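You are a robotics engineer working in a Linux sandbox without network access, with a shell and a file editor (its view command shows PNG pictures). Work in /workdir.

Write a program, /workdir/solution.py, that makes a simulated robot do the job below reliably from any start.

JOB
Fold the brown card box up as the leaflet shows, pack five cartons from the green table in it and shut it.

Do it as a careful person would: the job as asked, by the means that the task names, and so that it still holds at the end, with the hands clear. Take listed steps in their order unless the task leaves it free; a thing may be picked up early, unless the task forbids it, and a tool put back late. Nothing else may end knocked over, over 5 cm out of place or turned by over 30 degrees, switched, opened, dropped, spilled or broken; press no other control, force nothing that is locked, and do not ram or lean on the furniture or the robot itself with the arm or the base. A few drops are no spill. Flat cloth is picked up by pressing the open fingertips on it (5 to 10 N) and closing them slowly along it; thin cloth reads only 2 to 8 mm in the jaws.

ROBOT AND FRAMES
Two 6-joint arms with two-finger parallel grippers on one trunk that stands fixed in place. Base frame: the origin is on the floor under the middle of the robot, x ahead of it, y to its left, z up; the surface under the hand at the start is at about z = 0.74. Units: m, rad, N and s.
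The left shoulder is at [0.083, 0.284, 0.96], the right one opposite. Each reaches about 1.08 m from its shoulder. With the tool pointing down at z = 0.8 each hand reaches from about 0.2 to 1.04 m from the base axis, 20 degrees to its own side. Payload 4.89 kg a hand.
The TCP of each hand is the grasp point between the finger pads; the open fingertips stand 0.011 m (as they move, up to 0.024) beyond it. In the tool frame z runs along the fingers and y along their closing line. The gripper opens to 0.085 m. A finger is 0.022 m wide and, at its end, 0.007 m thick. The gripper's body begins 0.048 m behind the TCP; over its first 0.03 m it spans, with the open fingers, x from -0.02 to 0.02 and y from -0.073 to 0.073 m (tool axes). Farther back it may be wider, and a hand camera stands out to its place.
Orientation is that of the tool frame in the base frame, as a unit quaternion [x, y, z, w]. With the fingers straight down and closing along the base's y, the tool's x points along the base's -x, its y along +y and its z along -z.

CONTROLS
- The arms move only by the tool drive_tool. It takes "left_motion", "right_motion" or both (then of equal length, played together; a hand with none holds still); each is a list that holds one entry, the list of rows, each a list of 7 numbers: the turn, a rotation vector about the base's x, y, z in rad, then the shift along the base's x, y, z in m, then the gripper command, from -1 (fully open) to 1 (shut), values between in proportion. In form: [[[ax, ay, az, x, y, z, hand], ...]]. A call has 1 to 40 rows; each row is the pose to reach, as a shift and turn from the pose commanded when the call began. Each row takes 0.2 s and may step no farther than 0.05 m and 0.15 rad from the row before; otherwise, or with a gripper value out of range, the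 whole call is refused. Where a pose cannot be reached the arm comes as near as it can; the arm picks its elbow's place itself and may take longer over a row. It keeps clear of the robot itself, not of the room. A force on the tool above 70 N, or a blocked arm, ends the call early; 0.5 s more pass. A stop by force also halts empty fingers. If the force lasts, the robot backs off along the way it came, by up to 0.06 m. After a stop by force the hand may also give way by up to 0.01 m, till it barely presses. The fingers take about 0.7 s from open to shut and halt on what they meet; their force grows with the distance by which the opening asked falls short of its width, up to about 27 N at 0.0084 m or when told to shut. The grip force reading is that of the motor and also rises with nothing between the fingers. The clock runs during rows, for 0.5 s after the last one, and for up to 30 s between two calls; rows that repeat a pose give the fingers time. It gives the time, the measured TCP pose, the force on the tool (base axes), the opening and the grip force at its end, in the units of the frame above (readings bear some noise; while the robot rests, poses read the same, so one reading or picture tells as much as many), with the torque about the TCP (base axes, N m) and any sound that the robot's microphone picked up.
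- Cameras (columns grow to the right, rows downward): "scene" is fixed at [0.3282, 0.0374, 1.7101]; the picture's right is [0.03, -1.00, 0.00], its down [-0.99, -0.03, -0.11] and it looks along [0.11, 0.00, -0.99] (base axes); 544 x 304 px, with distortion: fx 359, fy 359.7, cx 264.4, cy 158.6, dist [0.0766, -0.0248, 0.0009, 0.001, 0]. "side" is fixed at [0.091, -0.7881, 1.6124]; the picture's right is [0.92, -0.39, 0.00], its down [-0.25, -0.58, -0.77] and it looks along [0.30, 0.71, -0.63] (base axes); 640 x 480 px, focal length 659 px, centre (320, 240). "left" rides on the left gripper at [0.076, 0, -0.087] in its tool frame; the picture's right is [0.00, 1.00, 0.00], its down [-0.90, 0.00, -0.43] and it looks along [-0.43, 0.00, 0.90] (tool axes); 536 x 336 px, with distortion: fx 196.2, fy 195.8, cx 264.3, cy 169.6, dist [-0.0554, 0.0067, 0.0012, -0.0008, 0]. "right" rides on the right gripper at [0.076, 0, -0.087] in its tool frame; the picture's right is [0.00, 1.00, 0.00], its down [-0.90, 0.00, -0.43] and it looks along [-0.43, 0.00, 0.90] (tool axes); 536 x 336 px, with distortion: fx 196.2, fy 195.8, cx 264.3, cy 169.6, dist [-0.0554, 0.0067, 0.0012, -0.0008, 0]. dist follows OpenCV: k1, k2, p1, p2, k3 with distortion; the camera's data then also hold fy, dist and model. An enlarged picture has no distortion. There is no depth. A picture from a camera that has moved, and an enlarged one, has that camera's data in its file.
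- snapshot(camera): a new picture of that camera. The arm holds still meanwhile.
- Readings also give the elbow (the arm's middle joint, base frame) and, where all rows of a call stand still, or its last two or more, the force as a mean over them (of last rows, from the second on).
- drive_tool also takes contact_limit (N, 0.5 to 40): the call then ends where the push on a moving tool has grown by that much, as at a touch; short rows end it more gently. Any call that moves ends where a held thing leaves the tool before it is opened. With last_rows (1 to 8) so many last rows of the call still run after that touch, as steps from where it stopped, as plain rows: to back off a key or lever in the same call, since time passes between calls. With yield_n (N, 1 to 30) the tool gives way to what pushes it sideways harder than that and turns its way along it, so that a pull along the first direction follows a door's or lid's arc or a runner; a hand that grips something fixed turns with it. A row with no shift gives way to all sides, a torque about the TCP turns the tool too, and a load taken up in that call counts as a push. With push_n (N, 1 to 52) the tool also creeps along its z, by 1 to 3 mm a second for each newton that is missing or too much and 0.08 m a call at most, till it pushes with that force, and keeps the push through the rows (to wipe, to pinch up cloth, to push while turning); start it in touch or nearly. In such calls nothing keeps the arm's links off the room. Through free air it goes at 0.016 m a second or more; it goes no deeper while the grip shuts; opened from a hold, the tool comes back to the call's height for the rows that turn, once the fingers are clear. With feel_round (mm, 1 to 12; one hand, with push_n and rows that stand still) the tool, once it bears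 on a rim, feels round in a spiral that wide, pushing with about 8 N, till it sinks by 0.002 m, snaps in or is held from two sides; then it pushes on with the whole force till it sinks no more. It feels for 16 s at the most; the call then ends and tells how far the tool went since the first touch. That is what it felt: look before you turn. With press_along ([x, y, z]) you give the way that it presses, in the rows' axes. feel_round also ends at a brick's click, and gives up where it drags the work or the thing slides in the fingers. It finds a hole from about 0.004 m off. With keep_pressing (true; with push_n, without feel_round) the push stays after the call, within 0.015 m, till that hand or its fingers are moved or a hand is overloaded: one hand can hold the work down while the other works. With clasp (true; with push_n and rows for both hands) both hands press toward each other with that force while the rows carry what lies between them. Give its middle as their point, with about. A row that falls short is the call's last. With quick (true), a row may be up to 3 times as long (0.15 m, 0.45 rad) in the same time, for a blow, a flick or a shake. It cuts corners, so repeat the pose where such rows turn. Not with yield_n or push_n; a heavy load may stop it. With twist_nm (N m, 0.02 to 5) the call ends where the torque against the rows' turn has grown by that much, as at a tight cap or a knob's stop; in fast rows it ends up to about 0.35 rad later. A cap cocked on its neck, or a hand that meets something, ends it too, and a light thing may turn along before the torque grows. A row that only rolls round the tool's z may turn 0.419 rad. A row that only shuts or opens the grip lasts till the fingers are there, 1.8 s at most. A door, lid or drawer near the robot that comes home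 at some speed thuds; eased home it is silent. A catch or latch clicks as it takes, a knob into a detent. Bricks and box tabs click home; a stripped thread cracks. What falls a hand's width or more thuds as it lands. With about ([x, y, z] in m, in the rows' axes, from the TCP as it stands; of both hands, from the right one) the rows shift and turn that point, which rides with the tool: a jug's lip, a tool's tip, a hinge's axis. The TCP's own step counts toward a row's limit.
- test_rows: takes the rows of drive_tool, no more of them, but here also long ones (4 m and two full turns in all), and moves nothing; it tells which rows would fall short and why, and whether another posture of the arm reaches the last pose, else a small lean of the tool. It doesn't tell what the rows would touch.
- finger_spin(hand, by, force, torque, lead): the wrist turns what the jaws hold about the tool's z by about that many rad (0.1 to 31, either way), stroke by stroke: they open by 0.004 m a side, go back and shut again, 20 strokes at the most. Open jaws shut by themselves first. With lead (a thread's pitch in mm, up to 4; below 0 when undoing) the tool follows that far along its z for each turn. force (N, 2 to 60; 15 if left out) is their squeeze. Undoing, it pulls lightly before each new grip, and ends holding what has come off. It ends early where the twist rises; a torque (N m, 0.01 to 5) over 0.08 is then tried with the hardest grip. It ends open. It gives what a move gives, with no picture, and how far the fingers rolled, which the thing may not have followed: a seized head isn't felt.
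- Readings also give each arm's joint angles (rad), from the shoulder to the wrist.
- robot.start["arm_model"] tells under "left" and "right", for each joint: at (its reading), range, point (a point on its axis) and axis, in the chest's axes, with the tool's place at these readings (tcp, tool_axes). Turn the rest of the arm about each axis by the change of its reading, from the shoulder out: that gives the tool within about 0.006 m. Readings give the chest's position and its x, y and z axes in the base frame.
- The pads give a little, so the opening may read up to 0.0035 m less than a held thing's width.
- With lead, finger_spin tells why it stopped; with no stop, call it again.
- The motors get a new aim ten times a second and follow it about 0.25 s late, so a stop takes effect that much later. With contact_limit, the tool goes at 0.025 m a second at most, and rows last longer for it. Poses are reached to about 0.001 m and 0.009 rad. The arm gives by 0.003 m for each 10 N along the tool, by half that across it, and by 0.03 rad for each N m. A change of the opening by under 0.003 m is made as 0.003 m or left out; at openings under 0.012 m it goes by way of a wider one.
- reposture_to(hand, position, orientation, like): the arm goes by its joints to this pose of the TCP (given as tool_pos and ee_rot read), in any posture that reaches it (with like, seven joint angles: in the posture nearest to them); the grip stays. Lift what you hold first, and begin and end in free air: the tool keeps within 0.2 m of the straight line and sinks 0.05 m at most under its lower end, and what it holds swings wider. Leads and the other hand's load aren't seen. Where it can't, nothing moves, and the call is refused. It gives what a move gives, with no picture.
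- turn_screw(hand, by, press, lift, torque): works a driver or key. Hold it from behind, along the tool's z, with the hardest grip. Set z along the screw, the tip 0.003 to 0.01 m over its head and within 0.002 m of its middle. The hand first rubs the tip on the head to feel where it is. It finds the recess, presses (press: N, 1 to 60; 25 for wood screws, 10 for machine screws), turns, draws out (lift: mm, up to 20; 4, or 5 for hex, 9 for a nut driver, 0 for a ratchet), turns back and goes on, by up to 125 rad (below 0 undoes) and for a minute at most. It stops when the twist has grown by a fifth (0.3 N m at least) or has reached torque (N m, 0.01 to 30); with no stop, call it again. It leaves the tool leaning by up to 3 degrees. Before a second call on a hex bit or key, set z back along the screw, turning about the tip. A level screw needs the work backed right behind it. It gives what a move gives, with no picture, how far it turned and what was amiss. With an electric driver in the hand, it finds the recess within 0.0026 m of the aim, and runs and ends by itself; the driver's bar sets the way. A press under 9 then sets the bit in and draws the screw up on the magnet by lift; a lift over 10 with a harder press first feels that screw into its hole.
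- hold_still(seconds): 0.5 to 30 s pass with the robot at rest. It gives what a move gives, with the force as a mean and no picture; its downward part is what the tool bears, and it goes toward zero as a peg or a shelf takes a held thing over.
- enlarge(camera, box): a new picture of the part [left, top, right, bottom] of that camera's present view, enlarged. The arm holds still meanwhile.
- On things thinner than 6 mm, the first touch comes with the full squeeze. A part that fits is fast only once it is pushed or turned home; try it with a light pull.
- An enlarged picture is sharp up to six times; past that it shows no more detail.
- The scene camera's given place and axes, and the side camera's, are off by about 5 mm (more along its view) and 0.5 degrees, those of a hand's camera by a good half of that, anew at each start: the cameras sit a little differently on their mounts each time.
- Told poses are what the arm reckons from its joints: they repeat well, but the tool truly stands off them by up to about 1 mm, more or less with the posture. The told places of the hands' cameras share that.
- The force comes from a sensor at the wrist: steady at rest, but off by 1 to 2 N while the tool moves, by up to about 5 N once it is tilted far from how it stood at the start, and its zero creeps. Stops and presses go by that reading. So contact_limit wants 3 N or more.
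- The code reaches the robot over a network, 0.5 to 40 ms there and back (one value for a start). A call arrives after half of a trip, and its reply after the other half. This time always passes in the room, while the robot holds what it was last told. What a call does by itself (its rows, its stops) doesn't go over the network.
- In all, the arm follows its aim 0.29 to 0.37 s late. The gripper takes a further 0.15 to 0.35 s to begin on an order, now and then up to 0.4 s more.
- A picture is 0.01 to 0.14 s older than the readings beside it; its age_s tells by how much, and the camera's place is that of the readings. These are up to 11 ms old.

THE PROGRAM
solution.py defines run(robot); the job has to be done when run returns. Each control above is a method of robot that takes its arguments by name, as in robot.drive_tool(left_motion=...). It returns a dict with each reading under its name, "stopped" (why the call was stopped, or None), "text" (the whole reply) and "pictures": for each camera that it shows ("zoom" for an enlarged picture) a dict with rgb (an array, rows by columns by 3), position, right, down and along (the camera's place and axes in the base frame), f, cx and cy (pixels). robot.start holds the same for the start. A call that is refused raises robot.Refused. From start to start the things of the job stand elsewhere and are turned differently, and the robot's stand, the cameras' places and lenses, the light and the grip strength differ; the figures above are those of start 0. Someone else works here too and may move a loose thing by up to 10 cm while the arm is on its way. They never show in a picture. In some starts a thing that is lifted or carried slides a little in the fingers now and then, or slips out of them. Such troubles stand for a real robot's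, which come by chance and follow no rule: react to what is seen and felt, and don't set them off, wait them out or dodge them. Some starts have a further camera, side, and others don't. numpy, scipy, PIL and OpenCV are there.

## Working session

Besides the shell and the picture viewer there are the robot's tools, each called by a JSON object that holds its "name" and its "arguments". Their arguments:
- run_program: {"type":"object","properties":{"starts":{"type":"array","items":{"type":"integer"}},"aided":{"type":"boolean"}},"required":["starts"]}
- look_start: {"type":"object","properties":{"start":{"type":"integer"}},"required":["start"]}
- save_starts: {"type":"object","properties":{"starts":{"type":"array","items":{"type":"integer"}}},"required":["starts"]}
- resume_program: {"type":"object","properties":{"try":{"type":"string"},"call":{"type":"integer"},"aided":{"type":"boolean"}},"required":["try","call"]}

Start 0 reads:
time_s: 0.0
left_tool_pos: [0.4827, 0.3551, 0.9788]
left_ee_rot: [0.0, 1.0, 0.0, 0.0]
left_wrist_force: [0.0, 0.0, 0.0]
left_wrist_torque: [0.0, 0.0, 0.0]
left_gripper_width: 0.0851
left_grip_force: 0.1
left_joint angles: [-0.166, -0.12, 0.0, 2.115, 1.995, 1.571, -0.166]
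left_elbow: [0.011, 0.405, 1.382]
right_tool_pos: [0.5461, -0.1249, 1.0523]
right_ee_rot: [0.0, 1.0, 0.0, 0.0]
right_wrist_force: [0.0, 0.0, 0.0]
right_wrist_torque: [0.0, 0.0, 0.0]
right_gripper_width: 0.0851
right_grip_force: 0.1
right_joint angles: [0.307, 0.166, 0.0, 1.623, 1.787, 1.571, 0.307]
right_elbow: [0.1249, -0.3921, 1.3789]
chest position: [-0.0001, 0.0, 0.9599]
chest axes: [[1.0, 0.0, 0.0], [0.0, 1.0, 0.0], [0.0, 0.0, 1.0]]
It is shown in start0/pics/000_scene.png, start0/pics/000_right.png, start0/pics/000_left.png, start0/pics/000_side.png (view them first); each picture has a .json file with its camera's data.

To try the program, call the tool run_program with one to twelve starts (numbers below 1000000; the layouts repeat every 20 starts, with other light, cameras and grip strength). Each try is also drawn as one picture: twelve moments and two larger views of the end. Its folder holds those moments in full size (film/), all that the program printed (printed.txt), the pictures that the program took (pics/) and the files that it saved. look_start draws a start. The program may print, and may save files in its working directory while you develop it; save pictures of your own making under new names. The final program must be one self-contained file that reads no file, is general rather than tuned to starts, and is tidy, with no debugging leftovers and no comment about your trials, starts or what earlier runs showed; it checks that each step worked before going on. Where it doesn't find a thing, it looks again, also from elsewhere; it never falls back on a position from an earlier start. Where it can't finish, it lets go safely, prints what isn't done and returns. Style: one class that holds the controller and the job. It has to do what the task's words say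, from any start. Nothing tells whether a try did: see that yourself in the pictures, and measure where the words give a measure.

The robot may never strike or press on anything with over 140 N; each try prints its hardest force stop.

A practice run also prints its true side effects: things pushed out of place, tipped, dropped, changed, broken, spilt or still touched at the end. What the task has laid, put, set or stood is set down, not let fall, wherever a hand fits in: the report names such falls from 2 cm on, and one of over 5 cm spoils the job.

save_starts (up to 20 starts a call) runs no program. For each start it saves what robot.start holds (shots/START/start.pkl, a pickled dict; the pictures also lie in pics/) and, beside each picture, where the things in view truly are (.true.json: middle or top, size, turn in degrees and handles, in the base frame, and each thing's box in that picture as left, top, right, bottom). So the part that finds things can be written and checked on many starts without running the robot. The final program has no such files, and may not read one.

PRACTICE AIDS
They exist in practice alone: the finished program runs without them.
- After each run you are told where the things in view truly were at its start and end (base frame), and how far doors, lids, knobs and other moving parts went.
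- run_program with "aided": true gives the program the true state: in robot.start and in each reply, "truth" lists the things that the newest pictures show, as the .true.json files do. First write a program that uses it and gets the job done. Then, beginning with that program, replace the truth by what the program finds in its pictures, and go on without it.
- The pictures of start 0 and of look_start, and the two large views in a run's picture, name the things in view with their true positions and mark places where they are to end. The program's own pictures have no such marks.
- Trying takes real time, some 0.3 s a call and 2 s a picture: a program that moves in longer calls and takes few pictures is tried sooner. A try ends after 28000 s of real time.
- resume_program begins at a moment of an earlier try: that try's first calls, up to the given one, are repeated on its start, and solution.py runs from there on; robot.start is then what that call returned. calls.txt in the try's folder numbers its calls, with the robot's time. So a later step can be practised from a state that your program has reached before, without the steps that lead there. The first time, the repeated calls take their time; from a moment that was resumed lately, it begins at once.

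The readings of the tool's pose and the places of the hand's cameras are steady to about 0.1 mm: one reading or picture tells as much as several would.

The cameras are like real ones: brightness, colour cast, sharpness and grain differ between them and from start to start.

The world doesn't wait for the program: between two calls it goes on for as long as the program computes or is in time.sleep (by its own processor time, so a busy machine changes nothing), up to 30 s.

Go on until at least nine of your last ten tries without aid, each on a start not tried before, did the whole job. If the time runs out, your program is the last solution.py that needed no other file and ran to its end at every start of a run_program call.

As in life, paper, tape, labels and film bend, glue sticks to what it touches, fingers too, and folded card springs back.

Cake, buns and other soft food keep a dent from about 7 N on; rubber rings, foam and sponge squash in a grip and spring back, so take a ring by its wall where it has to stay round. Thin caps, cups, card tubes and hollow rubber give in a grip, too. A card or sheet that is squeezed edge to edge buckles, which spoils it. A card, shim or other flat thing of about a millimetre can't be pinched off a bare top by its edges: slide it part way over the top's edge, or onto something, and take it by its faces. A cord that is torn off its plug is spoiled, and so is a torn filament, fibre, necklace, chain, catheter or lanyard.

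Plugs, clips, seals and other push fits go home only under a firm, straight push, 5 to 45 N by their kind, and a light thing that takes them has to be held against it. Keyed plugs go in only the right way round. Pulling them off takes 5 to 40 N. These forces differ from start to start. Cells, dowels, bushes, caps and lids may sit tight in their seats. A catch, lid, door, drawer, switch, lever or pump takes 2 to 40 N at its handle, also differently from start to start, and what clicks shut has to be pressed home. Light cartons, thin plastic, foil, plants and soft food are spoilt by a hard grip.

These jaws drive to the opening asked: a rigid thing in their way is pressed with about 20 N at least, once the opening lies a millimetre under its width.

```bash
cd /workdir; ls -laR . | head -50; cat start0/pics/*.json | head -150; nproc; free -g
```

```text
.:
total 16
drwxr-xr-x  4 agent agent 4096 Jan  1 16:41 .
drwxr-xr-x 22 root  root  4096 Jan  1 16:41 ..
drwxr-xr-x  2 agent agent 4096 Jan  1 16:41 pics
drwxr-xr-x  3 agent agent 4096 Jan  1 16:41 start0

./pics:
total 8
drwxr-xr-x 2 agent agent 4096 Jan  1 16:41 .
drwxr-xr-x 4 agent agent 4096 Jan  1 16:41 ..

./start0:
total 12
drwxr-xr-x 3 agent agent 4096 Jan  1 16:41 .
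drwxr-xr-x 4 agent agent 4096 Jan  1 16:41 ..
drwxr-xr-x 2 agent agent 4096 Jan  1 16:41 pics

./start0/pics:
total 1300
drwxr-xr-x 2 agent agent   4096 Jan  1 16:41 .
drwxr-xr-x 3 agent agent   4096 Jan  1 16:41 ..
-rw-r--r-- 1 agent agent    273 Jan  1  1970 000_left.json
-rw-r--r-- 1 agent agent 235423 Jan  1  1970 000_left.png
-rw-r--r-- 1 agent agent    272 Jan  1  1970 000_right.json
-rw-r--r-- 1 agent agent 297556 Jan  1  1970 000_right.png
-rw-r--r-- 1 agent agent    275 Jan  1  1970 000_scene.json
-rw-r--r-- 1 agent agent 248776 Jan  1  1970 000_scene.png
-rw-r--r-- 1 agent agent    197 Jan  1  1970 000_side.json
-rw-r--r-- 1 agent agent 518983 Jan  1  1970 000_side.png
{"position": [0.4061, 0.355, 1.0658], "right": [0.0006, 1.0, -0.0008], "down": [0.903, -0.0003, 0.4296], "along": [0.4296, -0.0009, -0.903], "f": 196.2, "cx": 264.3, "cy": 169.6, "fy": 195.8, "dist": [-0.0554, 0.0067, 0.0012, -0.0008, 0], "model": "radial", "age_s": 0.135}{"position": [0.47, -0.1251, 1.1395], "right": [0.0004, 1.0, -0.001], "down": [0.9033, 0.0001, 0.4289], "along": [0.4289, -0.001, -0.9033], "f": 196.2, "cx": 264.3, "cy": 169.6, "fy": 195.8, "dist": [-0.0554, 0.0067, 0.0012, -0.0008, 0], "model": "radial", "age_s": 0.112}{"position": [0.3282, 0.0374, 1.7101], "right": [0.0316, -0.9995, 0.0], "down": [-0.9932, -0.0314, -0.1119], "along": [0.1119, 0.0035, -0.9937], "f": 359.0, "cx": 264.4, "cy": 158.6, "fy": 359.7, "dist": [0.0766, -0.0248, 0.0009, 0.001, 0], "model": "radial", "age_s": 0.118}{"position": [0.091, -0.7881, 1.6124], "right": [0.9199, -0.3922, 0.0], "down": [-0.2482, -0.582, -0.7744], "along": [0.3037, 0.7124, -0.6327], "f": 659.4, "cx": 320.0, "cy": 240.0, "age_s": 0.115}2
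               total        used        free      shared  buff/cache   available
Mem:               3           0           3           0           0           3
Swap:              0           0           0
```

View /workdir/start0/pics/000_scene.png

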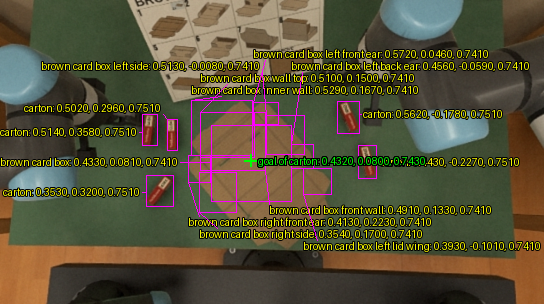

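View /workdir/start0/pics/000_side.png

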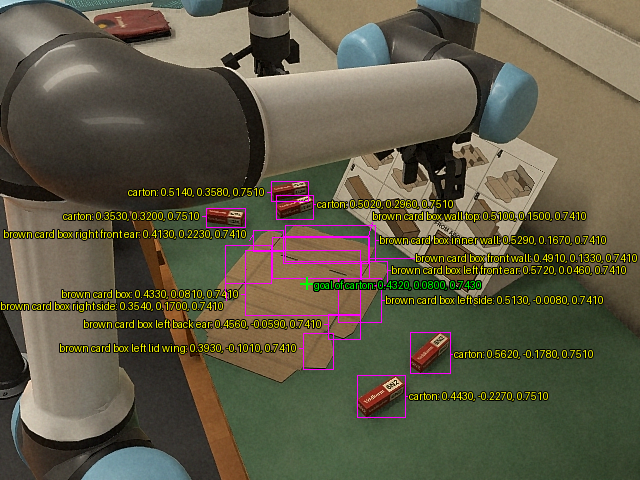

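View /workdir/start0/pics/000_left.png

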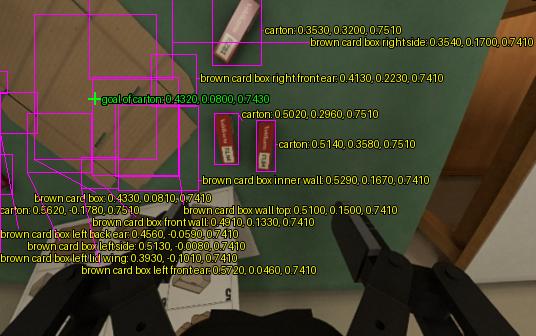

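View /workdir/start0/pics/000_right.png

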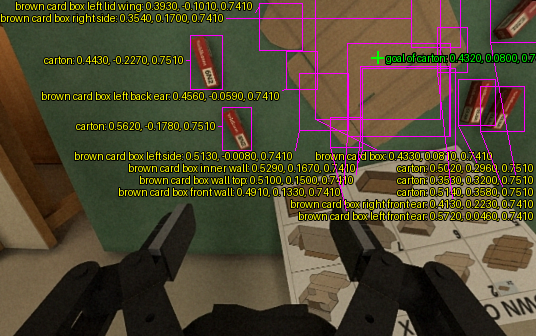

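{"name": "save_starts", "arguments": {"starts": [0,1,2,3,4,5,6,7,8,9,10,11,12,13,14,15,16,17,18,19]}}

```text
shots/0: start.pkl, pics/000_scene.true.json, pics/000_right.true.json, pics/000_left.true.json, pics/000_side.true.json
shots/1: start.pkl, pics/000_scene.true.json, pics/000_right.true.json, pics/000_left.true.json, pics/000_side.true.json
shots/2: start.pkl, pics/000_scene.true.json, pics/000_right.true.json, pics/000_left.true.json, pics/000_side.true.json
shots/3: start.pkl, pics/000_scene.true.json, pics/000_right.true.json, pics/000_left.true.json, pics/000_side.true.json
shots/4: start.pkl, pics/000_scene.true.json, pics/000_right.true.json, pics/000_left.true.json, pics/000_side.true.json
shots/5: start.pkl, pics/000_scene.true.json, pics/000_right.true.json, pics/000_left.true.json, pics/000_side.true.json
shots/6: start.pkl, pics/000_scene.true.json, pics/000_right.true.json, pics/000_left.true.json, pics/000_side.true.json
shots/7: start.pkl, pics/000_scene.true.json, pics/000_right.true.json, pics/000_left.true.json, pics/000_side.true.json
shots/8: start.pkl, pics/000_scene.true.json, pics/000_right.true.json, pics/000_left.true.json, pics/000_side.true.json
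shots/9: start.pkl, pics/000_scene.true.json, pics/000_right.true.json, pics/000_left.true.json, pics/000_side.true.json
shots/10: start.pkl, pics/000_scene.true.json, pics/000_right.true.json, pics/000_left.true.json, pics/000_side.true.json
shots/11: start.pkl, pics/000_scene.true.json, pics/000_right.true.json, pics/000_left.true.json, pics/000_side.true.json
shots/12: start.pkl, pics/000_scene.true.json, pics/000_right.true.json, pics/000_left.true.json, pics/000_side.true.json
shots/13: start.pkl, pics/000_scene.true.json, pics/000_right.true.json, pics/000_left.true.json, pics/000_side.true.json
shots/14: start.pkl, pics/000_scene.true.json, pics/000_right.true.json, pics/000_left.true.json, pics/000_side.true.json
shots/15: start.pkl, pics/000_scene.true.json, pics/000_right.true.json, pics/000_left.true.json, pics/000_side.true.json
shots/16: start.pkl, pics/000_scene.true.json, pics/000_right.true.json, pics/000_left.true.json, pics/000_side.true.json
shots/17: start.pkl, pics/000_scene.true.json, pics/000_right.true.json, pics/000_left.true.json, pics/000_side.true.json
shots/18: start.pkl, pics/000_scene.true.json, pics/000_right.true.json, pics/000_left.true.json, pics/000_side.true.json
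shots/19: start.pkl, pics/000_scene.true.json, pics/000_right.true.json, pics/000_left.true.json, pics/000_side.true.json
```

```bash
cd /workdir; ls shots/0 shots/0/pics; python3 -c "
import json,pickle
for c in ['scene','side','left','right']:
    d=json.load(open(f'shots/0/pics/000_{c}.true.json'))
    print(c, type(d))
    if c=='scene' or c=='side':
        for x in (d if isinstance(d,list) else d.items()): print(x)
s=pickle.load(open('shots/0/start.pkl','rb'))
for k,v in s.items():
    if k!='pictures': print(k, v)
print({k:list(v.keys()) for k,v in s['pictures'].items()})
"; python3 --version; pip list 2>/dev/null
```

```text
shots/0:
pics
start.pkl

shots/0/pics:
000_left.json
000_left.png
000_left.true.json
000_right.json
000_right.png
000_right.true.json
000_scene.json
000_scene.png
000_scene.true.json
000_side.json
000_side.png
000_side.true.json
scene <class 'dict'>
('time_s', 0.0)
('things', [{'name': 'brown card box', 'centre': [0.433, 0.081, 0.741], 'size': [0.193, 0.109, 0.003], 'yaw': 132.0, 'tilt': 0, 'foot_top_z': [0.74, 0.743], 'box': [211, 125, 291, 201]}, {'name': 'carton', 'centre': [0.502, 0.296, 0.751], 'size': [0.08, 0.023, 0.023], 'yaw': 4.0, 'tilt': 0, 'foot_top_z': [0.74, 0.763], 'box': [167, 119, 177, 150]}, {'name': 'brown card box inside', 'top': [0.432, 0.08, 0.743], 'size': [0.166, 0.072], 'yaw': 132.0}, {'name': 'carton', 'centre': [0.443, -0.227, 0.751], 'size': [0.08, 0.023, 0.023], 'yaw': 14.0, 'tilt': 0, 'foot_top_z': [0.74, 0.763], 'box': [358, 145, 376, 178]}, {'name': 'carton', 'centre': [0.562, -0.178, 0.751], 'size': [0.08, 0.023, 0.023], 'yaw': 23.0, 'tilt': 0, 'foot_top_z': [0.74, 0.763], 'box': [337, 101, 359, 133]}, {'name': 'carton', 'centre': [0.353, 0.32, 0.751], 'size': [0.08, 0.023, 0.023], 'yaw': -34.0, 'tilt': 0, 'foot_top_z':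 [0.74, 0.763], 'box': [146, 175, 173, 206]}, {'name': 'carton', 'centre': [0.514, 0.358, 0.751], 'size': [0.08, 0.023, 0.023], 'yaw': -4.0, 'tilt': 0, 'foot_top_z': [0.74, 0.763], 'box': [142, 114, 157, 145]}, {'name': 'brown card box right front ear', 'centre': [0.413, 0.223, 0.741], 'handles': [[0.432, 0.235, 0.741]], 'moves': 'turns', 'axis': [0.67, -0.74, 0.0], 'pivot': [0.391, 0.204, 0.741], 'now': -0.0, 'shut_open': [90.0, 0.0], 'box': [188, 155, 210, 182]}, {'name': 'brown card box inner wall', 'centre': [0.529, 0.167, 0.741], 'handles': [[0.539, 0.176, 0.741]], 'moves': 'turns', 'axis': [0.67, -0.74, 0.0], 'pivot': [0.512, 0.152, 0.741], 'now': -0.0, 'shut_open': [90.0, 0.0], 'box': [191, 100, 252, 155]}, {'name': 'brown card box wall top', 'centre': [0.51, 0.15, 0.741], 'moves': 'turns', 'axis': [0.67, -0.74, 0.0], 'pivot': [0.507, 0.148, 0.741], 'now': -0.0, 'shut_open': [90.0, 0.0], 'box': [200, 112, 254, 157]}, {'name': 'brown card box front wall', 'centre': [0.491, 0.133, 0.741], 'moves': 'turns', 'axis': [0.67, -0.74, 0.0], 'pivot': [0.474, 0.118, 0.741], 'now': -0.0, 'shut_open': [90.0, 0.0], 'box': [200, 112, 265, 170]}, {'name': 'brown card box right side', 'centre': [0.354, 0.17, 0.741], 'moves': 'turns', 'axis': [0.74, 0.67, 0.0], 'pivot': [0.369, 0.153, 0.741], 'now': 0.0, 'shut_open': [90.0, 0.0], 'box': [199, 172, 236, 212]}, {'name': 'brown card box left back ear', 'centre': [0.456, -0.059, 0.741], 'handles': [[0.436, -0.065, 0.741]], 'moves': 'turns', 'axis': [-0.67, 0.74, 0.0], 'pivot': [0.475, -0.042, 0.741], 'now': 0.0, 'shut_open': [90.0, 0.0], 'box': [291, 144, 313, 168]}, {'name': 'brown card box left side', 'centre': [0.513, -0.008, 0.741], 'moves': 'turns', 'axis': [-0.74, -0.67, 0.0], 'pivot': [0.498, 0.009, 0.741], 'now': 0.0, 'shut_open':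 [90.0, 0.0], 'box': [266, 115, 304, 154]}, {'name': 'brown card box left lid wing', 'centre': [0.393, -0.101, 0.741], 'handles': [[0.394, -0.117, 0.741]], 'moves': 'turns', 'axis': [-0.74, -0.67, 0.0], 'pivot': [0.384, -0.087, 0.741], 'now': 0.0, 'shut_open': [90.0, 0.0], 'box': [303, 168, 331, 194]}, {'name': 'brown card box left front ear', 'centre': [0.572, 0.046, 0.741], 'handles': [[0.583, 0.068, 0.741]], 'moves': 'turns', 'axis': [0.67, -0.74, 0.0], 'pivot': [0.551, 0.026, 0.741], 'now': -0.0, 'shut_open': [90.0, 0.0], 'box': [253, 102, 278, 124]}])
side <class 'dict'>
('time_s', 0.0)
('things', [{'name': 'brown card box', 'centre': [0.433, 0.081, 0.741], 'size': [0.193, 0.109, 0.003], 'yaw': 132.0, 'tilt': 0, 'foot_top_z': [0.74, 0.743], 'box': [245, 250, 360, 315]}, {'name': 'carton', 'centre': [0.502, 0.296, 0.751], 'size': [0.08, 0.023, 0.023], 'yaw': 4.0, 'tilt': 0, 'foot_top_z': [0.74, 0.763], 'box': [276, 195, 313, 219]}, {'name': 'brown card box inside', 'top': [0.432, 0.08, 0.743], 'size': [0.166, 0.072], 'yaw': 132.0}, {'name': 'carton', 'centre': [0.443, -0.227, 0.751], 'size': [0.08, 0.023, 0.023], 'yaw': 14.0, 'tilt': 0, 'foot_top_z': [0.74, 0.763], 'box': [357, 375, 405, 417]}, {'name': 'carton', 'centre': [0.562, -0.178, 0.751], 'size': [0.08, 0.023, 0.023], 'yaw': 23.0, 'tilt': 0, 'foot_top_z': [0.74, 0.763], 'box': [410, 332, 450, 373]}, {'name': 'carton', 'centre': [0.353, 0.32, 0.751], 'size': [0.08, 0.023, 0.023], 'yaw': -34.0, 'tilt': 0, 'foot_top_z': [0.74, 0.763], 'box': [206, 208, 245, 227]}, {'name': 'carton', 'centre': [0.514, 0.358, 0.751], 'size': [0.08, 0.023, 0.023], 'yaw': -4.0, 'tilt': 0, 'foot_top_z': [0.74, 0.763], 'box': [271, 181, 308, 201]}, {'name': 'brown card box right front ear', 'centre': [0.413, 0.223, 0.741], 'handles':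 [[0.432, 0.235, 0.741]], 'moves': 'turns', 'axis': [0.67, -0.74, 0.0], 'pivot': [0.391, 0.204, 0.741], 'now': -0.0, 'shut_open': [90.0, 0.0], 'box': [253, 230, 283, 251]}, {'name': 'brown card box inner wall', 'centre': [0.529, 0.167, 0.741], 'handles': [[0.539, 0.176, 0.741]], 'moves': 'turns', 'axis': [0.67, -0.74, 0.0], 'pivot': [0.512, 0.152, 0.741], 'now': -0.0, 'shut_open': [90.0, 0.0], 'box': [285, 225, 375, 261]}, {'name': 'brown card box wall top', 'centre': [0.51, 0.15, 0.741], 'moves': 'turns', 'axis': [0.67, -0.74, 0.0], 'pivot': [0.507, 0.148, 0.741], 'now': -0.0, 'shut_open': [90.0, 0.0], 'box': [283, 236, 368, 263]}, {'name': 'brown card box front wall', 'centre': [0.491, 0.133, 0.741], 'moves': 'turns', 'axis': [0.67, -0.74, 0.0], 'pivot': [0.474, 0.118, 0.741], 'now': -0.0, 'shut_open': [90.0, 0.0], 'box': [272, 237, 369, 278]}, {'name': 'brown card box right side', 'centre': [0.354, 0.17, 0.741], 'moves': 'turns', 'axis': [0.74, 0.67, 0.0], 'pivot': [0.369, 0.153, 0.741], 'now': 0.0, 'shut_open': [90.0, 0.0], 'box': [225, 245, 271, 283]}, {'name': 'brown card box left back ear', 'centre': [0.456, -0.059, 0.741], 'handles': [[0.436, -0.065, 0.741]], 'moves': 'turns', 'axis': [-0.67, 0.74, 0.0], 'pivot': [0.475, -0.042, 0.741], 'now': 0.0, 'shut_open': [90.0, 0.0], 'box': [328, 314, 360, 339]}, {'name': 'brown card box left side', 'centre': [0.513, -0.008, 0.741], 'moves': 'turns', 'axis': [-0.74, -0.67, 0.0], 'pivot': [0.498, 0.009, 0.741], 'now': 0.0, 'shut_open': [90.0, 0.0], 'box': [338, 278, 381, 322]}, {'name': 'brown card box left lid wing', 'centre': [0.393, -0.101, 0.741], 'handles': [[0.394, -0.117, 0.741]], 'moves': 'turns', 'axis': [-0.74, -0.67, 0.0], 'pivot': [0.384, -0.087, 0.741], 'now': 0.0, 'shut_open': [90.0, 0.0], 'box': [303, 333, 333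, 369]}, {'name': 'brown card box left front ear', 'centre': [0.572, 0.046, 0.741], 'handles': [[0.583, 0.068, 0.741]], 'moves': 'turns', 'axis': [0.67, -0.74, 0.0], 'pivot': [0.551, 0.026, 0.741], 'now': -0.0, 'shut_open': [90.0, 0.0], 'box': [361, 261, 387, 285]}])
left <class 'dict'>
right <class 'dict'>
stopped None
text time_s: 0.0
left_tool_pos: [0.4827, 0.3551, 0.9788]
left_ee_rot: [0.0, 1.0, 0.0, 0.0]
left_wrist_force: [0.0, 0.0, 0.0]
left_wrist_torque: [0.0, 0.0, 0.0]
left_gripper_width: 0.0851
left_grip_force: 0.1
left_joint angles: [-0.166, -0.12, 0.0, 2.115, 1.995, 1.571, -0.166]
left_elbow: [0.011, 0.405, 1.382]
right_tool_pos: [0.5461, -0.1249, 1.0523]
right_ee_rot: [0.0, 1.0, 0.0, 0.0]
right_wrist_force: [0.0, 0.0, 0.0]
right_wrist_torque: [0.0, 0.0, 0.0]
right_gripper_width: 0.0851
right_grip_force: 0.1
right_joint angles: [0.307, 0.166, 0.0, 1.623, 1.787, 1.571, 0.307]
right_elbow: [0.1249, -0.3921, 1.3789]
chest position: [-0.0001, 0.0, 0.9599]
chest axes: [[1.0, 0.0, 0.0], [0.0, 1.0, 0.0], [0.0, 0.0, 1.0]]
time_s 0.0
left_tool_pos [0.4827, 0.3551, 0.9788]
left_ee_rot [0.0, 1.0, 0.0, 0.0]
left_wrist_force [0.0, 0.0, 0.0]
left_wrist_torque [0.0, 0.0, 0.0]
left_gripper_width 0.0851
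left_grip_force 0.1
left_joint angles [-0.166, -0.12, 0.0, 2.115, 1.995, 1.571, -0.166]
left_elbow [0.011, 0.405, 1.382]
right_tool_pos [0.5461, -0.1249, 1.0523]
right_ee_rot [0.0, 1.0, 0.0, 0.0]
right_wrist_force [0.0, 0.0, 0.0]
right_wrist_torque [0.0, 0.0, 0.0]
right_gripper_width 0.0851
right_grip_force 0.1
right_joint angles [0.307, 0.166, 0.0, 1.623, 1.787, 1.571, 0.307]
right_elbow [0.1249, -0.3921, 1.3789]
chest position [-0.0001, 0.0, 0.9599]
chest axes [[1.0, 0.0, 0.0], [0.0, 1.0, 0.0], [0.0, 0.0, 1.0]]
arm_model {'left': {'at': [-0.16616, -0.12095, 0.0, 2.11516, 1.99421, 1.57045, -0.16563], 'range': [[-2.96706, 2.96706], [-1.65806, 1.95477], [0.0, 0.0], [0.03491, 2.86234], [-1.15192, 4.76475], [-2.96706, 2.96706], [-3.05433, 3.05433]], 'point': [[0.06, 0.42, 0.0], [0.0828, 0.2839, 0.0], [0.0828, 0.2839, 0.0], [0.0106, 0.4046, 0.4219], [0.3631, 0.4637, 0.2608], [0.3841, 0.3384, 0.2608], [0.4827, 0.3549, 0.1608]], 'axis': [[0.0, 0.0, -1.0], [-0.1653, 0.9862, 0.0], [0.0, 0.0, 0.0], [-0.1653, 0.9862, 0.0], [0.1653, -0.9862, 0.0], [0.9862, 0.1653, -0.0001], [0.0, 0.0004, 1.0]], 'slides': [False, False, False, False, False, False, False], 'tcp': [0.4827, 0.3549, 0.0188], 'tool_axes': [[-1.0, -0.0005, 0.0], [-0.0005, 1.0, -0.0004], [0.0, -0.0004, -1.0]]}, 'right': {'at': [0.30735, 0.16546, 0.0, 1.62333, 1.78792, 1.57097, 0.30665], 'range': [[-2.96706, 2.96706], [-1.65806, 1.95477], [0.0, 0.0], [0.03491, 2.86234], [-1.15192, 4.76475], [-2.96706, 2.96706], [-3.05433, 3.05433]], 'point': [[0.06, -0.42, 0.0], [0.0183, -0.2885, 0.0], [0.0183, -0.2885, 0.0], [0.1246, -0.3921, 0.4192], [0.4894, -0.2764, 0.3344], [0.451, -0.1553, 0.3344], [0.5462, -0.1251, 0.2343]], 'axis': [[0.0, 0.0, 1.0], [-0.3025, 0.9531, 0.0], [0.0, 0.0, 0.0], [-0.3025, 0.9531, 0.0], [0.3025, -0.9531, 0.0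], [-0.9531, -0.3025, 0.0009], [-0.0008, -0.0004, -1.0]], 'slides': [False, False, False, False, False, False, False], 'tcp': [0.5461, -0.1251, 0.0923], 'tool_axes': [[-1.0, -0.0007, 0.0008], [-0.0007, 1.0, -0.0004], [-0.0008, -0.0004, -1.0]]}}
{'scene': ['position', 'right', 'down', 'along', 'f', 'cx', 'cy', 'fy', 'dist', 'model', 'age_s', 'rgb'], 'right': ['position', 'right', 'down', 'along', 'f', 'cx', 'cy', 'fy', 'dist', 'model', 'age_s', 'rgb'], 'left': ['position', 'right', 'down', 'along', 'f', 'cx', 'cy', 'fy', 'dist', 'model', 'age_s', 'rgb'], 'side': ['position', 'right', 'down', 'along', 'f', 'cx', 'cy', 'age_s', 'rgb']}
Python 3.13.15
```

```bash
cd /workdir; python3 -c "
import json,pickle,numpy as np,cv2
from PIL import Image
ims=[]
for i in range(20):
    s=pickle.load(open(f'shots/{i}/start.pkl','rb'))
    ims.append(s['pictures']['scene']['rgb'])
    print(i,[ (k,v['rgb'].shape) for k,v in s['pictures'].items()], s['left_tool_pos'], s['right_tool_pos'], s['chest position'], s['pictures']['scene']['position'])
H=max(i.shape[0] for i in ims);W=max(i.shape[1] for i in ims)
def pad(i):
    o=np.zeros((H,W,3),np.uint8);o[:i.shape[0],:i.shape[1]]=i;return o
ims=[pad(i) for i in ims]
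Image.fromarray(np.vstack([np.hstack(ims[r*3:r*3+3]) for r in range(3)])).save('m1.png')
Image.fromarray(np.vstack([np.hstack((ims+[ims[0]*0])[r*3:r*3+3]) for r in range(3,7)])).save('m2.png')
for i in range(20):
    T={}
    for c in ['scene','side','left','right']:
        try: d=json.load(open(f'shots/{i}/pics/000_{c}.true.json'))
        except: continue
        for t in d['things']:
            T[(t['name'],tuple(t.get('centre',t.get('top'))))]=t
    print(i)
    for k,t in T.items():
        if t['name'] in('brown card box','carton','brown card box inside') or not t['name'].startswith('brown'): print('   ',t['name'],k[1],t.get('size'),t.get('yaw'))
"; python3 -c "import cv2,scipy,numpy;print(cv2.__version__,scipy.__version__,numpy.__version__)"; python3 -c "import mujoco"; python3 -c "import matplotlib"; which gcc g++ cc
```

```text
0 [('scene', (304, 544, 3)), ('right', (336, 536, 3)), ('left', (336, 536, 3)), ('side', (480, 640, 3))] [0.4827, 0.3551, 0.9788] [0.5461, -0.1249, 1.0523] [-0.0001, 0.0, 0.9599] [0.3282 0.0374 1.7101]
1 [('scene', (304, 544, 3)), ('right', (336, 536, 3)), ('left', (336, 536, 3)), ('side', (480, 640, 3))] [0.5307, 0.4728, 0.9795] [0.6228, -0.1023, 1.0233] [0.0, 0.0, 0.96] [0.1323 0.04   1.7212]
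2 [('scene', (304, 544, 3)), ('right', (336, 536, 3)), ('left', (336, 536, 3)), ('side', (480, 640, 3))] [0.5748, 0.4367, 1.0356] [0.5527, -0.0905, 1.0586] [-0.0, -0.0, 0.9601] [0.332  0.0524 1.7356]
3 [('scene', (304, 544, 3)), ('right', (336, 536, 3)), ('left', (336, 536, 3)), ('side', (480, 640, 3))] [0.5883, 0.2623, 1.03] [0.5362, -0.1657, 1.0277] [-0.0, -0.0, 0.9601] [0.2955 0.142  1.7131]
4 [('scene', (304, 544, 3)), ('right', (336, 536, 3)), ('left', (336, 536, 3)), ('side', (480, 640, 3))] [0.5261, 0.2763, 1.0083] [0.5167, -0.217, 1.0742] [-0.0001, 0.0001, 0.96] [0.2636 0.0992 1.7298]
5 [('scene', (304, 544, 3)), ('right', (336, 536, 3)), ('left', (336, 536, 3)), ('side', (480, 640, 3))] [0.5441, 0.2506, 0.9878] [0.5485, -0.1164, 1.0615] [0.0001, -0.0, 0.9599] [ 0.2649 -0.0346  1.692 ]
6 [('scene', (304, 544, 3)), ('right', (336, 536, 3)), ('left', (336, 536, 3)), ('side', (480, 640, 3))] [0.586, 0.4779, 1.0517] [0.5602, -0.024, 1.0803] [0.0001, -0.0, 0.9599] [0.187  0.2215 1.7667]
7 [('scene', (304, 544, 3)), ('right', (336, 536, 3)), ('left', (336, 536, 3)), ('side', (480, 640, 3))] [0.6243, 0.279, 1.0554] [0.5087, -0.2363, 1.0737] [-0.0, 0.0, 0.9602] [0.1669 0.0893 1.7266]
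8 [('scene', (304, 544, 3)), ('right', (336, 536, 3)), ('left', (336, 536, 3)), ('side', (480, 640, 3))] [0.5638, 0.2941, 0.9891] [0.5813, -0.3053, 1.0751] [0.0001, -0.0001, 0.96] [0.3023 0.1716 1.7393]
9 [('scene', (304, 544, 3)), ('right', (336, 536, 3)), ('left', (336, 536, 3)), ('side', (480, 640, 3))] [0.5267, 0.3956, 1.045] [0.5606, -0.0072, 0.9998] [-0.0001, 0.0001, 0.9599] [0.2387 0.2433 1.7254]
10 [('scene', (304, 544, 3)), ('right', (336, 536, 3)), ('left', (336, 536, 3)), ('side', (480, 640, 3))] [0.6124, 0.4515, 0.9967] [0.55, -0.112, 0.9752] [0.0, -0.0001, 0.9598] [0.2915 0.2568 1.7715]
11 [('scene', (304, 544, 3)), ('right', (336, 536, 3)), ('left', (336, 536, 3)), ('side', (480, 640, 3))] [0.6076, 0.1799, 1.0441] [0.6761, -0.3452, 1.0556] [-0.0, 0.0, 0.96] [ 0.3264 -0.2046  1.6978]
12 [('scene', (304, 544, 3)), ('right', (336, 536, 3)), ('left', (336, 536, 3)), ('side', (480, 640, 3))] [0.6587, 0.3202, 1.0412] [0.6092, -0.2607, 0.9765] [0.0001, 0.0001, 0.9601] [ 0.2196 -0.112   1.7253]
13 [('scene', (304, 544, 3)), ('right', (336, 536, 3)), ('left', (336, 536, 3)), ('side', (480, 640, 3))] [0.6062, 0.186, 1.0253] [0.5391, -0.3175, 1.0705] [-0.0001, 0.0, 0.9599] [ 0.3824 -0.1364  1.7657]
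14 [('scene', (304, 544, 3)), ('right', (336, 536, 3)), ('left', (336, 536, 3)), ('side', (480, 640, 3))] [0.5321, 0.1769, 1.0232] [0.6962, -0.4008, 1.0583] [-0.0002, 0.0001, 0.9599] [ 0.3198 -0.0756  1.7743]
15 [('scene', (304, 544, 3)), ('right', (336, 536, 3)), ('left', (336, 536, 3)), ('side', (480, 640, 3))] [0.5802, 0.1923, 1.0209] [0.5329, -0.1754, 1.0398] [0.0, -0.0, 0.9599] [0.2211 0.0685 1.7421]
16 [('scene', (304, 544, 3)), ('right', (336, 536, 3)), ('left', (336, 536, 3)), ('side', (480, 640, 3))] [0.5285, 0.4163, 1.0125] [0.5423, -0.1418, 1.0755] [-0.0001, -0.0, 0.96] [0.179  0.1249 1.7182]
17 [('scene', (304, 544, 3)), ('right', (336, 536, 3)), ('left', (336, 536, 3)), ('side', (480, 640, 3))] [0.5548, 0.4012, 1.0156] [0.5935, -0.1708, 1.0061] [-0.0, 0.0001, 0.9601] [0.3995 0.04   1.7554]
18 [('scene', (304, 544, 3)), ('right', (336, 536, 3)), ('left', (336, 536, 3)), ('side', (480, 640, 3))] [0.6825, 0.1848, 1.0088] [0.5058, -0.4001, 1.0257] [-0.0001, -0.0001, 0.96] [0.2304 0.0074 1.7196]
19 [('scene', (304, 544, 3)), ('right', (336, 536, 3)), ('left', (336, 536, 3)), ('side', (480, 640, 3))] [0.4982, 0.3376, 1.0089] [0.5551, -0.0808, 0.9909] [-0.0001, -0.0003, 0.9599] [ 0.0595 -0.0378  2.0733]
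0
    brown card box (0.433, 0.081, 0.741) [0.193, 0.109, 0.003] 132.0
    carton (0.502, 0.296, 0.751) [0.08, 0.023, 0.023] 4.0
    brown card box inside (0.432, 0.08, 0.743) [0.166, 0.072] 132.0
    carton (0.443, -0.227, 0.751) [0.08, 0.023, 0.023] 14.0
    carton (0.562, -0.178, 0.751) [0.08, 0.023, 0.023] 23.0
    carton (0.353, 0.32, 0.751) [0.08, 0.023, 0.023] -34.0
    carton (0.514, 0.358, 0.751) [0.08, 0.023, 0.023] -4.0
1
    brown card box (0.461, 0.121, 0.741) [0.193, 0.109, 0.003] -147.0
    carton (0.588, -0.204, 0.751) [0.08, 0.023, 0.023] -24.0
    brown card box inside (0.462, 0.119, 0.743) [0.166, 0.072] -147.0
    carton (0.652, -0.13, 0.751) [0.08, 0.023, 0.023] 9.0
    carton (0.642, 0.296, 0.751) [0.08, 0.023, 0.023] 22.0
    carton (0.42, 0.339, 0.751) [0.08, 0.023, 0.023] -2.0
    carton (0.475, 0.427, 0.751) [0.08, 0.023, 0.023] 33.0
    box leaflet (0.824, 0.126, 0.873) [0.42, 0.193, 0.265] -94.0
2
    brown card box (0.58, 0.091, 0.741) [0.193, 0.109, 0.003] 101.0
    carton (0.584, 0.361, 0.751) [0.08, 0.023, 0.023] -22.0
    brown card box inside (0.579, 0.091, 0.743) [0.166, 0.072] 101.0
    carton (0.645, 0.285, 0.751) [0.08, 0.023, 0.023] -10.0
    carton (0.461, 0.254, 0.751) [0.08, 0.023, 0.023] 3.0
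    carton (0.53, -0.158, 0.751) [0.08, 0.023, 0.023] 41.0
    carton (0.516, -0.242, 0.751) [0.08, 0.023, 0.023] 20.0
3
    brown card box (0.561, -0.043, 0.741) [0.193, 0.109, 0.003] 123.0
    carton (0.771, -0.183, 0.751) [0.08, 0.023, 0.023] -30.0
    brown card box inside (0.56, -0.044, 0.743) [0.166, 0.072] 123.0
    carton (0.527, 0.287, 0.751) [0.08, 0.023, 0.023] -32.0
    carton (0.726, -0.244, 0.751) [0.08, 0.023, 0.023] 1.0
    carton (0.731, 0.142, 0.751) [0.08, 0.023, 0.023] 10.0
    carton (0.733, 0.291, 0.751) [0.08, 0.023, 0.023] -20.0
4
    brown card box (0.484, -0.01, 0.741) [0.193, 0.109, 0.003] -101.0
    carton (0.623, 0.17, 0.751) [0.08, 0.023, 0.023] 37.0
    brown card box inside (0.485, -0.01, 0.743) [0.166, 0.072] -101.0
    carton (0.528, -0.375, 0.751) [0.08, 0.023, 0.023] -9.0
    carton (0.431, 0.221, 0.751) [0.08, 0.023, 0.023] -24.0
    carton (0.664, 0.262, 0.751) [0.08, 0.023, 0.023] 26.0
    carton (0.543, -0.221, 0.751) [0.08, 0.023, 0.023] -4.0
5
    brown card box (0.537, 0.034, 0.741) [0.193, 0.109, 0.003] 97.0
    carton (0.69, 0.302, 0.751) [0.08, 0.023, 0.023] 21.0
    brown card box inside (0.535, 0.034, 0.743) [0.166, 0.072] 97.0
    carton (0.483, 0.263, 0.751) [0.08, 0.023, 0.023] 4.0
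    carton (0.492, -0.176, 0.751) [0.08, 0.023, 0.023] 2.0
    carton (0.703, 0.166, 0.751) [0.08, 0.023, 0.023] -26.0
    carton (0.658, -0.165, 0.751) [0.08, 0.023, 0.023] 3.0
6
    brown card box (0.402, 0.107, 0.741) [0.193, 0.109, 0.003] 132.0
    carton (0.451, -0.236, 0.751) [0.08, 0.023, 0.023] -34.0
    brown card box inside (0.401, 0.106, 0.743) [0.166, 0.072] 132.0
    carton (0.305, 0.331, 0.751) [0.08, 0.023, 0.023] 21.0
    carton (0.44, -0.106, 0.751) [0.08, 0.023, 0.023] 1.0
    carton (0.522, 0.389, 0.751) [0.08, 0.023, 0.023] -18.0
    carton (0.552, 0.314, 0.751) [0.08, 0.023, 0.023] 19.0
    box leaflet (0.779, 0.191, 0.873) [0.42, 0.193, 0.265] -83.0
7
    brown card box (0.44, -0.005, 0.741) [0.193, 0.109, 0.003] -73.0
    carton (0.547, -0.316, 0.751) [0.08, 0.023, 0.023] -30.0
    brown card box inside (0.442, -0.005, 0.743) [0.166, 0.072] -73.0
    carton (0.503, -0.174, 0.751) [0.08, 0.023, 0.023] 10.0
    carton (0.522, 0.318, 0.751) [0.08, 0.023, 0.023] -35.0
    carton (0.585, 0.201, 0.751) [0.08, 0.023, 0.023] -29.0
    carton (0.404, 0.208, 0.751) [0.08, 0.023, 0.023] -35.0
    box leaflet (0.763, -0.119, 0.873) [0.42, 0.193, 0.265] -101.0
8
    brown card box (0.507, 0.01, 0.741) [0.193, 0.109, 0.003] 148.0
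    carton (0.633, -0.23, 0.751) [0.08, 0.023, 0.023] 19.0
    brown card box inside (0.506, 0.008, 0.743) [0.166, 0.072] 148.0
    carton (0.61, -0.388, 0.751) [0.08, 0.023, 0.023] 32.0
    carton (0.458, 0.203, 0.751) [0.08, 0.023, 0.023] 20.0
    carton (0.505, 0.27, 0.751) [0.08, 0.023, 0.023] 3.0
    carton (0.643, 0.177, 0.751) [0.08, 0.023, 0.023] 35.0
    box leaflet (0.843, -0.118, 0.873) [0.42, 0.193, 0.265] -91.0
9
    brown card box (0.399, 0.095, 0.741) [0.193, 0.109, 0.003] -72.0
    carton (0.448, -0.153, 0.751) [0.08, 0.023, 0.023] -25.0
    brown card box inside (0.401, 0.096, 0.743) [0.166, 0.072] -72.0
    carton (0.489, 0.429, 0.751) [0.08, 0.023, 0.023] -15.0
    carton (0.589, 0.282, 0.751) [0.08, 0.023, 0.023] -34.0
    carton (0.367, 0.356, 0.751) [0.08, 0.023, 0.023] -9.0
    carton (0.61, -0.066, 0.751) [0.08, 0.023, 0.023] -28.0
    box leaflet (0.805, 0.099, 0.873) [0.42, 0.193, 0.265] -85.0
10
    brown card box (0.523, 0.098, 0.741) [0.193, 0.109, 0.003] -122.0
    carton (0.664, -0.145, 0.751) [0.08, 0.023, 0.023] -7.0
    brown card box inside (0.525, 0.097, 0.743) [0.166, 0.072] -122.0
    carton (0.611, 0.396, 0.751) [0.08, 0.023, 0.023] -34.0
    carton (0.433, 0.273, 0.751) [0.08, 0.023, 0.023] 26.0
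    carton (0.712, 0.212, 0.751) [0.08, 0.023, 0.023] -6.0
    carton (0.668, -0.217, 0.751) [0.08, 0.023, 0.023] -12.0
11
    brown card box (0.565, -0.09, 0.741) [0.193, 0.109, 0.003] -83.0
    carton (0.623, -0.279, 0.751) [0.08, 0.023, 0.023] -10.0
    brown card box inside (0.567, -0.09, 0.743) [0.166, 0.072] -83.0
    carton (0.46, 0.182, 0.751) [0.08, 0.023, 0.023] -34.0
    carton (0.706, 0.191, 0.751) [0.08, 0.023, 0.023] -34.0
    carton (0.602, 0.129, 0.751) [0.08, 0.023, 0.023] 33.0
    carton (0.615, -0.392, 0.751) [0.08, 0.023, 0.023] 26.0
12
    brown card box (0.423, -0.036, 0.741) [0.193, 0.109, 0.003] -85.0
    carton (0.632, 0.222, 0.751) [0.08, 0.023, 0.023] -32.0
    brown card box inside (0.425, -0.035, 0.743) [0.166, 0.072] -85.0
    carton (0.575, -0.212, 0.751) [0.08, 0.023, 0.023] -28.0
    carton (0.594, -0.29, 0.751) [0.08, 0.023, 0.023] -5.0
    carton (0.471, 0.338, 0.751) [0.08, 0.023, 0.023] 3.0
    carton (0.457, 0.196, 0.751) [0.08, 0.023, 0.023] 0.0
    box leaflet (0.811, 0.05, 0.873) [0.42, 0.193, 0.265] -96.0
13
    brown card box (0.568, -0.101, 0.741) [0.193, 0.109, 0.003] 149.0
    carton (0.682, -0.324, 0.751) [0.08, 0.023, 0.023] 13.0
    brown card box inside (0.567, -0.102, 0.743) [0.166, 0.072] 149.0
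    carton (0.748, -0.222, 0.751) [0.08, 0.023, 0.023] 35.0
    carton (0.788, 0.123, 0.751) [0.08, 0.023, 0.023] 20.0
    carton (0.658, 0.247, 0.751) [0.08, 0.023, 0.023] -24.0
    carton (0.686, 0.174, 0.751) [0.08, 0.023, 0.023] 23.0
14
    brown card box (0.545, -0.071, 0.741) [0.193, 0.109, 0.003] -86.0
    carton (0.485, 0.217, 0.751) [0.08, 0.023, 0.023] -31.0
    brown card box inside (0.546, -0.071, 0.743) [0.166, 0.072] -86.0
    carton (0.656, 0.24, 0.751) [0.08, 0.023, 0.023] -30.0
    carton (0.602, -0.372, 0.751) [0.08, 0.023, 0.023] -33.0
    carton (0.624, -0.258, 0.751) [0.08, 0.023, 0.023] 27.0
    carton (0.653, 0.136, 0.751) [0.08, 0.023, 0.023] -16.0
15
    brown card box (0.347, -0.018, 0.741) [0.193, 0.109, 0.003] -103.0
    carton (0.562, -0.184, 0.751) [0.08, 0.023, 0.023] 26.0
    brown card box inside (0.348, -0.018, 0.743) [0.166, 0.072] -103.0
    carton (0.336, 0.182, 0.751) [0.08, 0.023, 0.023] 3.0
    carton (0.43, -0.313, 0.751) [0.08, 0.023, 0.023] -38.0
    carton (0.624, 0.223, 0.751) [0.08, 0.023, 0.023] -19.0
    carton (0.495, 0.156, 0.751) [0.08, 0.023, 0.023] 13.0
    box leaflet (0.768, -0.129, 0.873) [0.42, 0.193, 0.265] -94.0
16
    brown card box (0.567, 0.055, 0.741) [0.193, 0.109, 0.003] -27.0
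    carton (0.63, 0.413, 0.751) [0.08, 0.023, 0.023] -25.0
    brown card box inside (0.568, 0.057, 0.743) [0.166, 0.072] -27.0
    carton (0.502, -0.203, 0.751) [0.08, 0.023, 0.023] 31.0
    carton (0.621, 0.338, 0.751) [0.08, 0.023, 0.023] -16.0
    carton (0.387, 0.256, 0.751) [0.08, 0.023, 0.023] 10.0
    carton (0.716, -0.099, 0.751) [0.08, 0.023, 0.023] -6.0
17
    brown card box (0.599, 0.057, 0.741) [0.193, 0.109, 0.003] 100.0
    carton (0.558, 0.346, 0.751) [0.08, 0.023, 0.023] 8.0
    brown card box inside (0.597, 0.057, 0.743) [0.166, 0.072] 100.0
    carton (0.7, 0.358, 0.751) [0.08, 0.023, 0.023] -3.0
    carton (0.7, -0.227, 0.751) [0.08, 0.023, 0.023] 6.0
    carton (0.626, 0.251, 0.751) [0.08, 0.023, 0.023] 9.0
    carton (0.748, -0.151, 0.751) [0.08, 0.023, 0.023] -27.0
18
    brown card box (0.496, -0.158, 0.741) [0.193, 0.109, 0.003] -86.0
    carton (0.67, -0.399, 0.751) [0.08, 0.023, 0.023] 15.0
    brown card box inside (0.497, -0.157, 0.743) [0.166, 0.072] -86.0
    carton (0.669, -0.337, 0.751) [0.08, 0.023, 0.023] 12.0
    carton (0.664, 0.222, 0.751) [0.08, 0.023, 0.023] -7.0
    carton (0.521, 0.042, 0.751) [0.08, 0.023, 0.023] 33.0
    carton (0.659, 0.077, 0.751) [0.08, 0.023, 0.023] -8.0
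19
    brown card box (0.439, 0.112, 0.741) [0.193, 0.109, 0.003] -132.0
    carton (0.496, -0.144, 0.751) [0.08, 0.023, 0.023] -6.0
    brown card box inside (0.44, 0.111, 0.743) [0.166, 0.072] -132.0
    carton (0.536, 0.37, 0.751) [0.08, 0.023, 0.023] 18.0
    carton (0.434, 0.328, 0.751) [0.08, 0.023, 0.023] 10.0
    carton (0.663, 0.276, 0.751) [0.08, 0.023, 0.023] -5.0
    carton (0.499, -0.268, 0.751) [0.08, 0.023, 0.023] 7.0
    box leaflet (0.798, -0.06, 0.873) [0.42, 0.193, 0.265] -101.0
4.12.0 1.16.1 2.3.5Traceback (most recent call last):
  File "<string>", line 1, in <module>
    import matplotlib
ModuleNotFoundError: No module named 'matplotlib'
which: no gcc in (/usr/local/sbin:/usr/local/bin:/usr/sbin:/usr/bin:/sbin:/bin)
which: no g++ in (/usr/local/sbin:/usr/local/bin:/usr/sbin:/usr/bin:/sbin:/bin)
which: no cc in (/usr/local/sbin:/usr/local/bin:/usr/sbin:/usr/bin:/sbin:/bin)
```

```bash
cd /workdir; python3 -c "import mujoco; print(mujoco.__version__)"; python3 -c "
import importlib.metadata as m
print(sorted((d.metadata['Name'],d.version) for d in m.distributions()))"
```

```text
3.10.0
[('PyOpenGL', '3.1.10'), ('absl-py', '2.2.2'), ('etils', '1.12.0'), ('fsspec', '2024.12.0'), ('glfw', '2.10.0'), ('importlib_resources', '6.4.4'), ('mujoco', '3.10.0'), ('numpy', '2.3.5'), ('opencv-python-headless', '4.12.0.88'), ('pillow', '12.3.0'), ('scipy', '1.16.1'), ('typing_extensions', '4.15.0'), ('zipp', '3.21.0')]
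```

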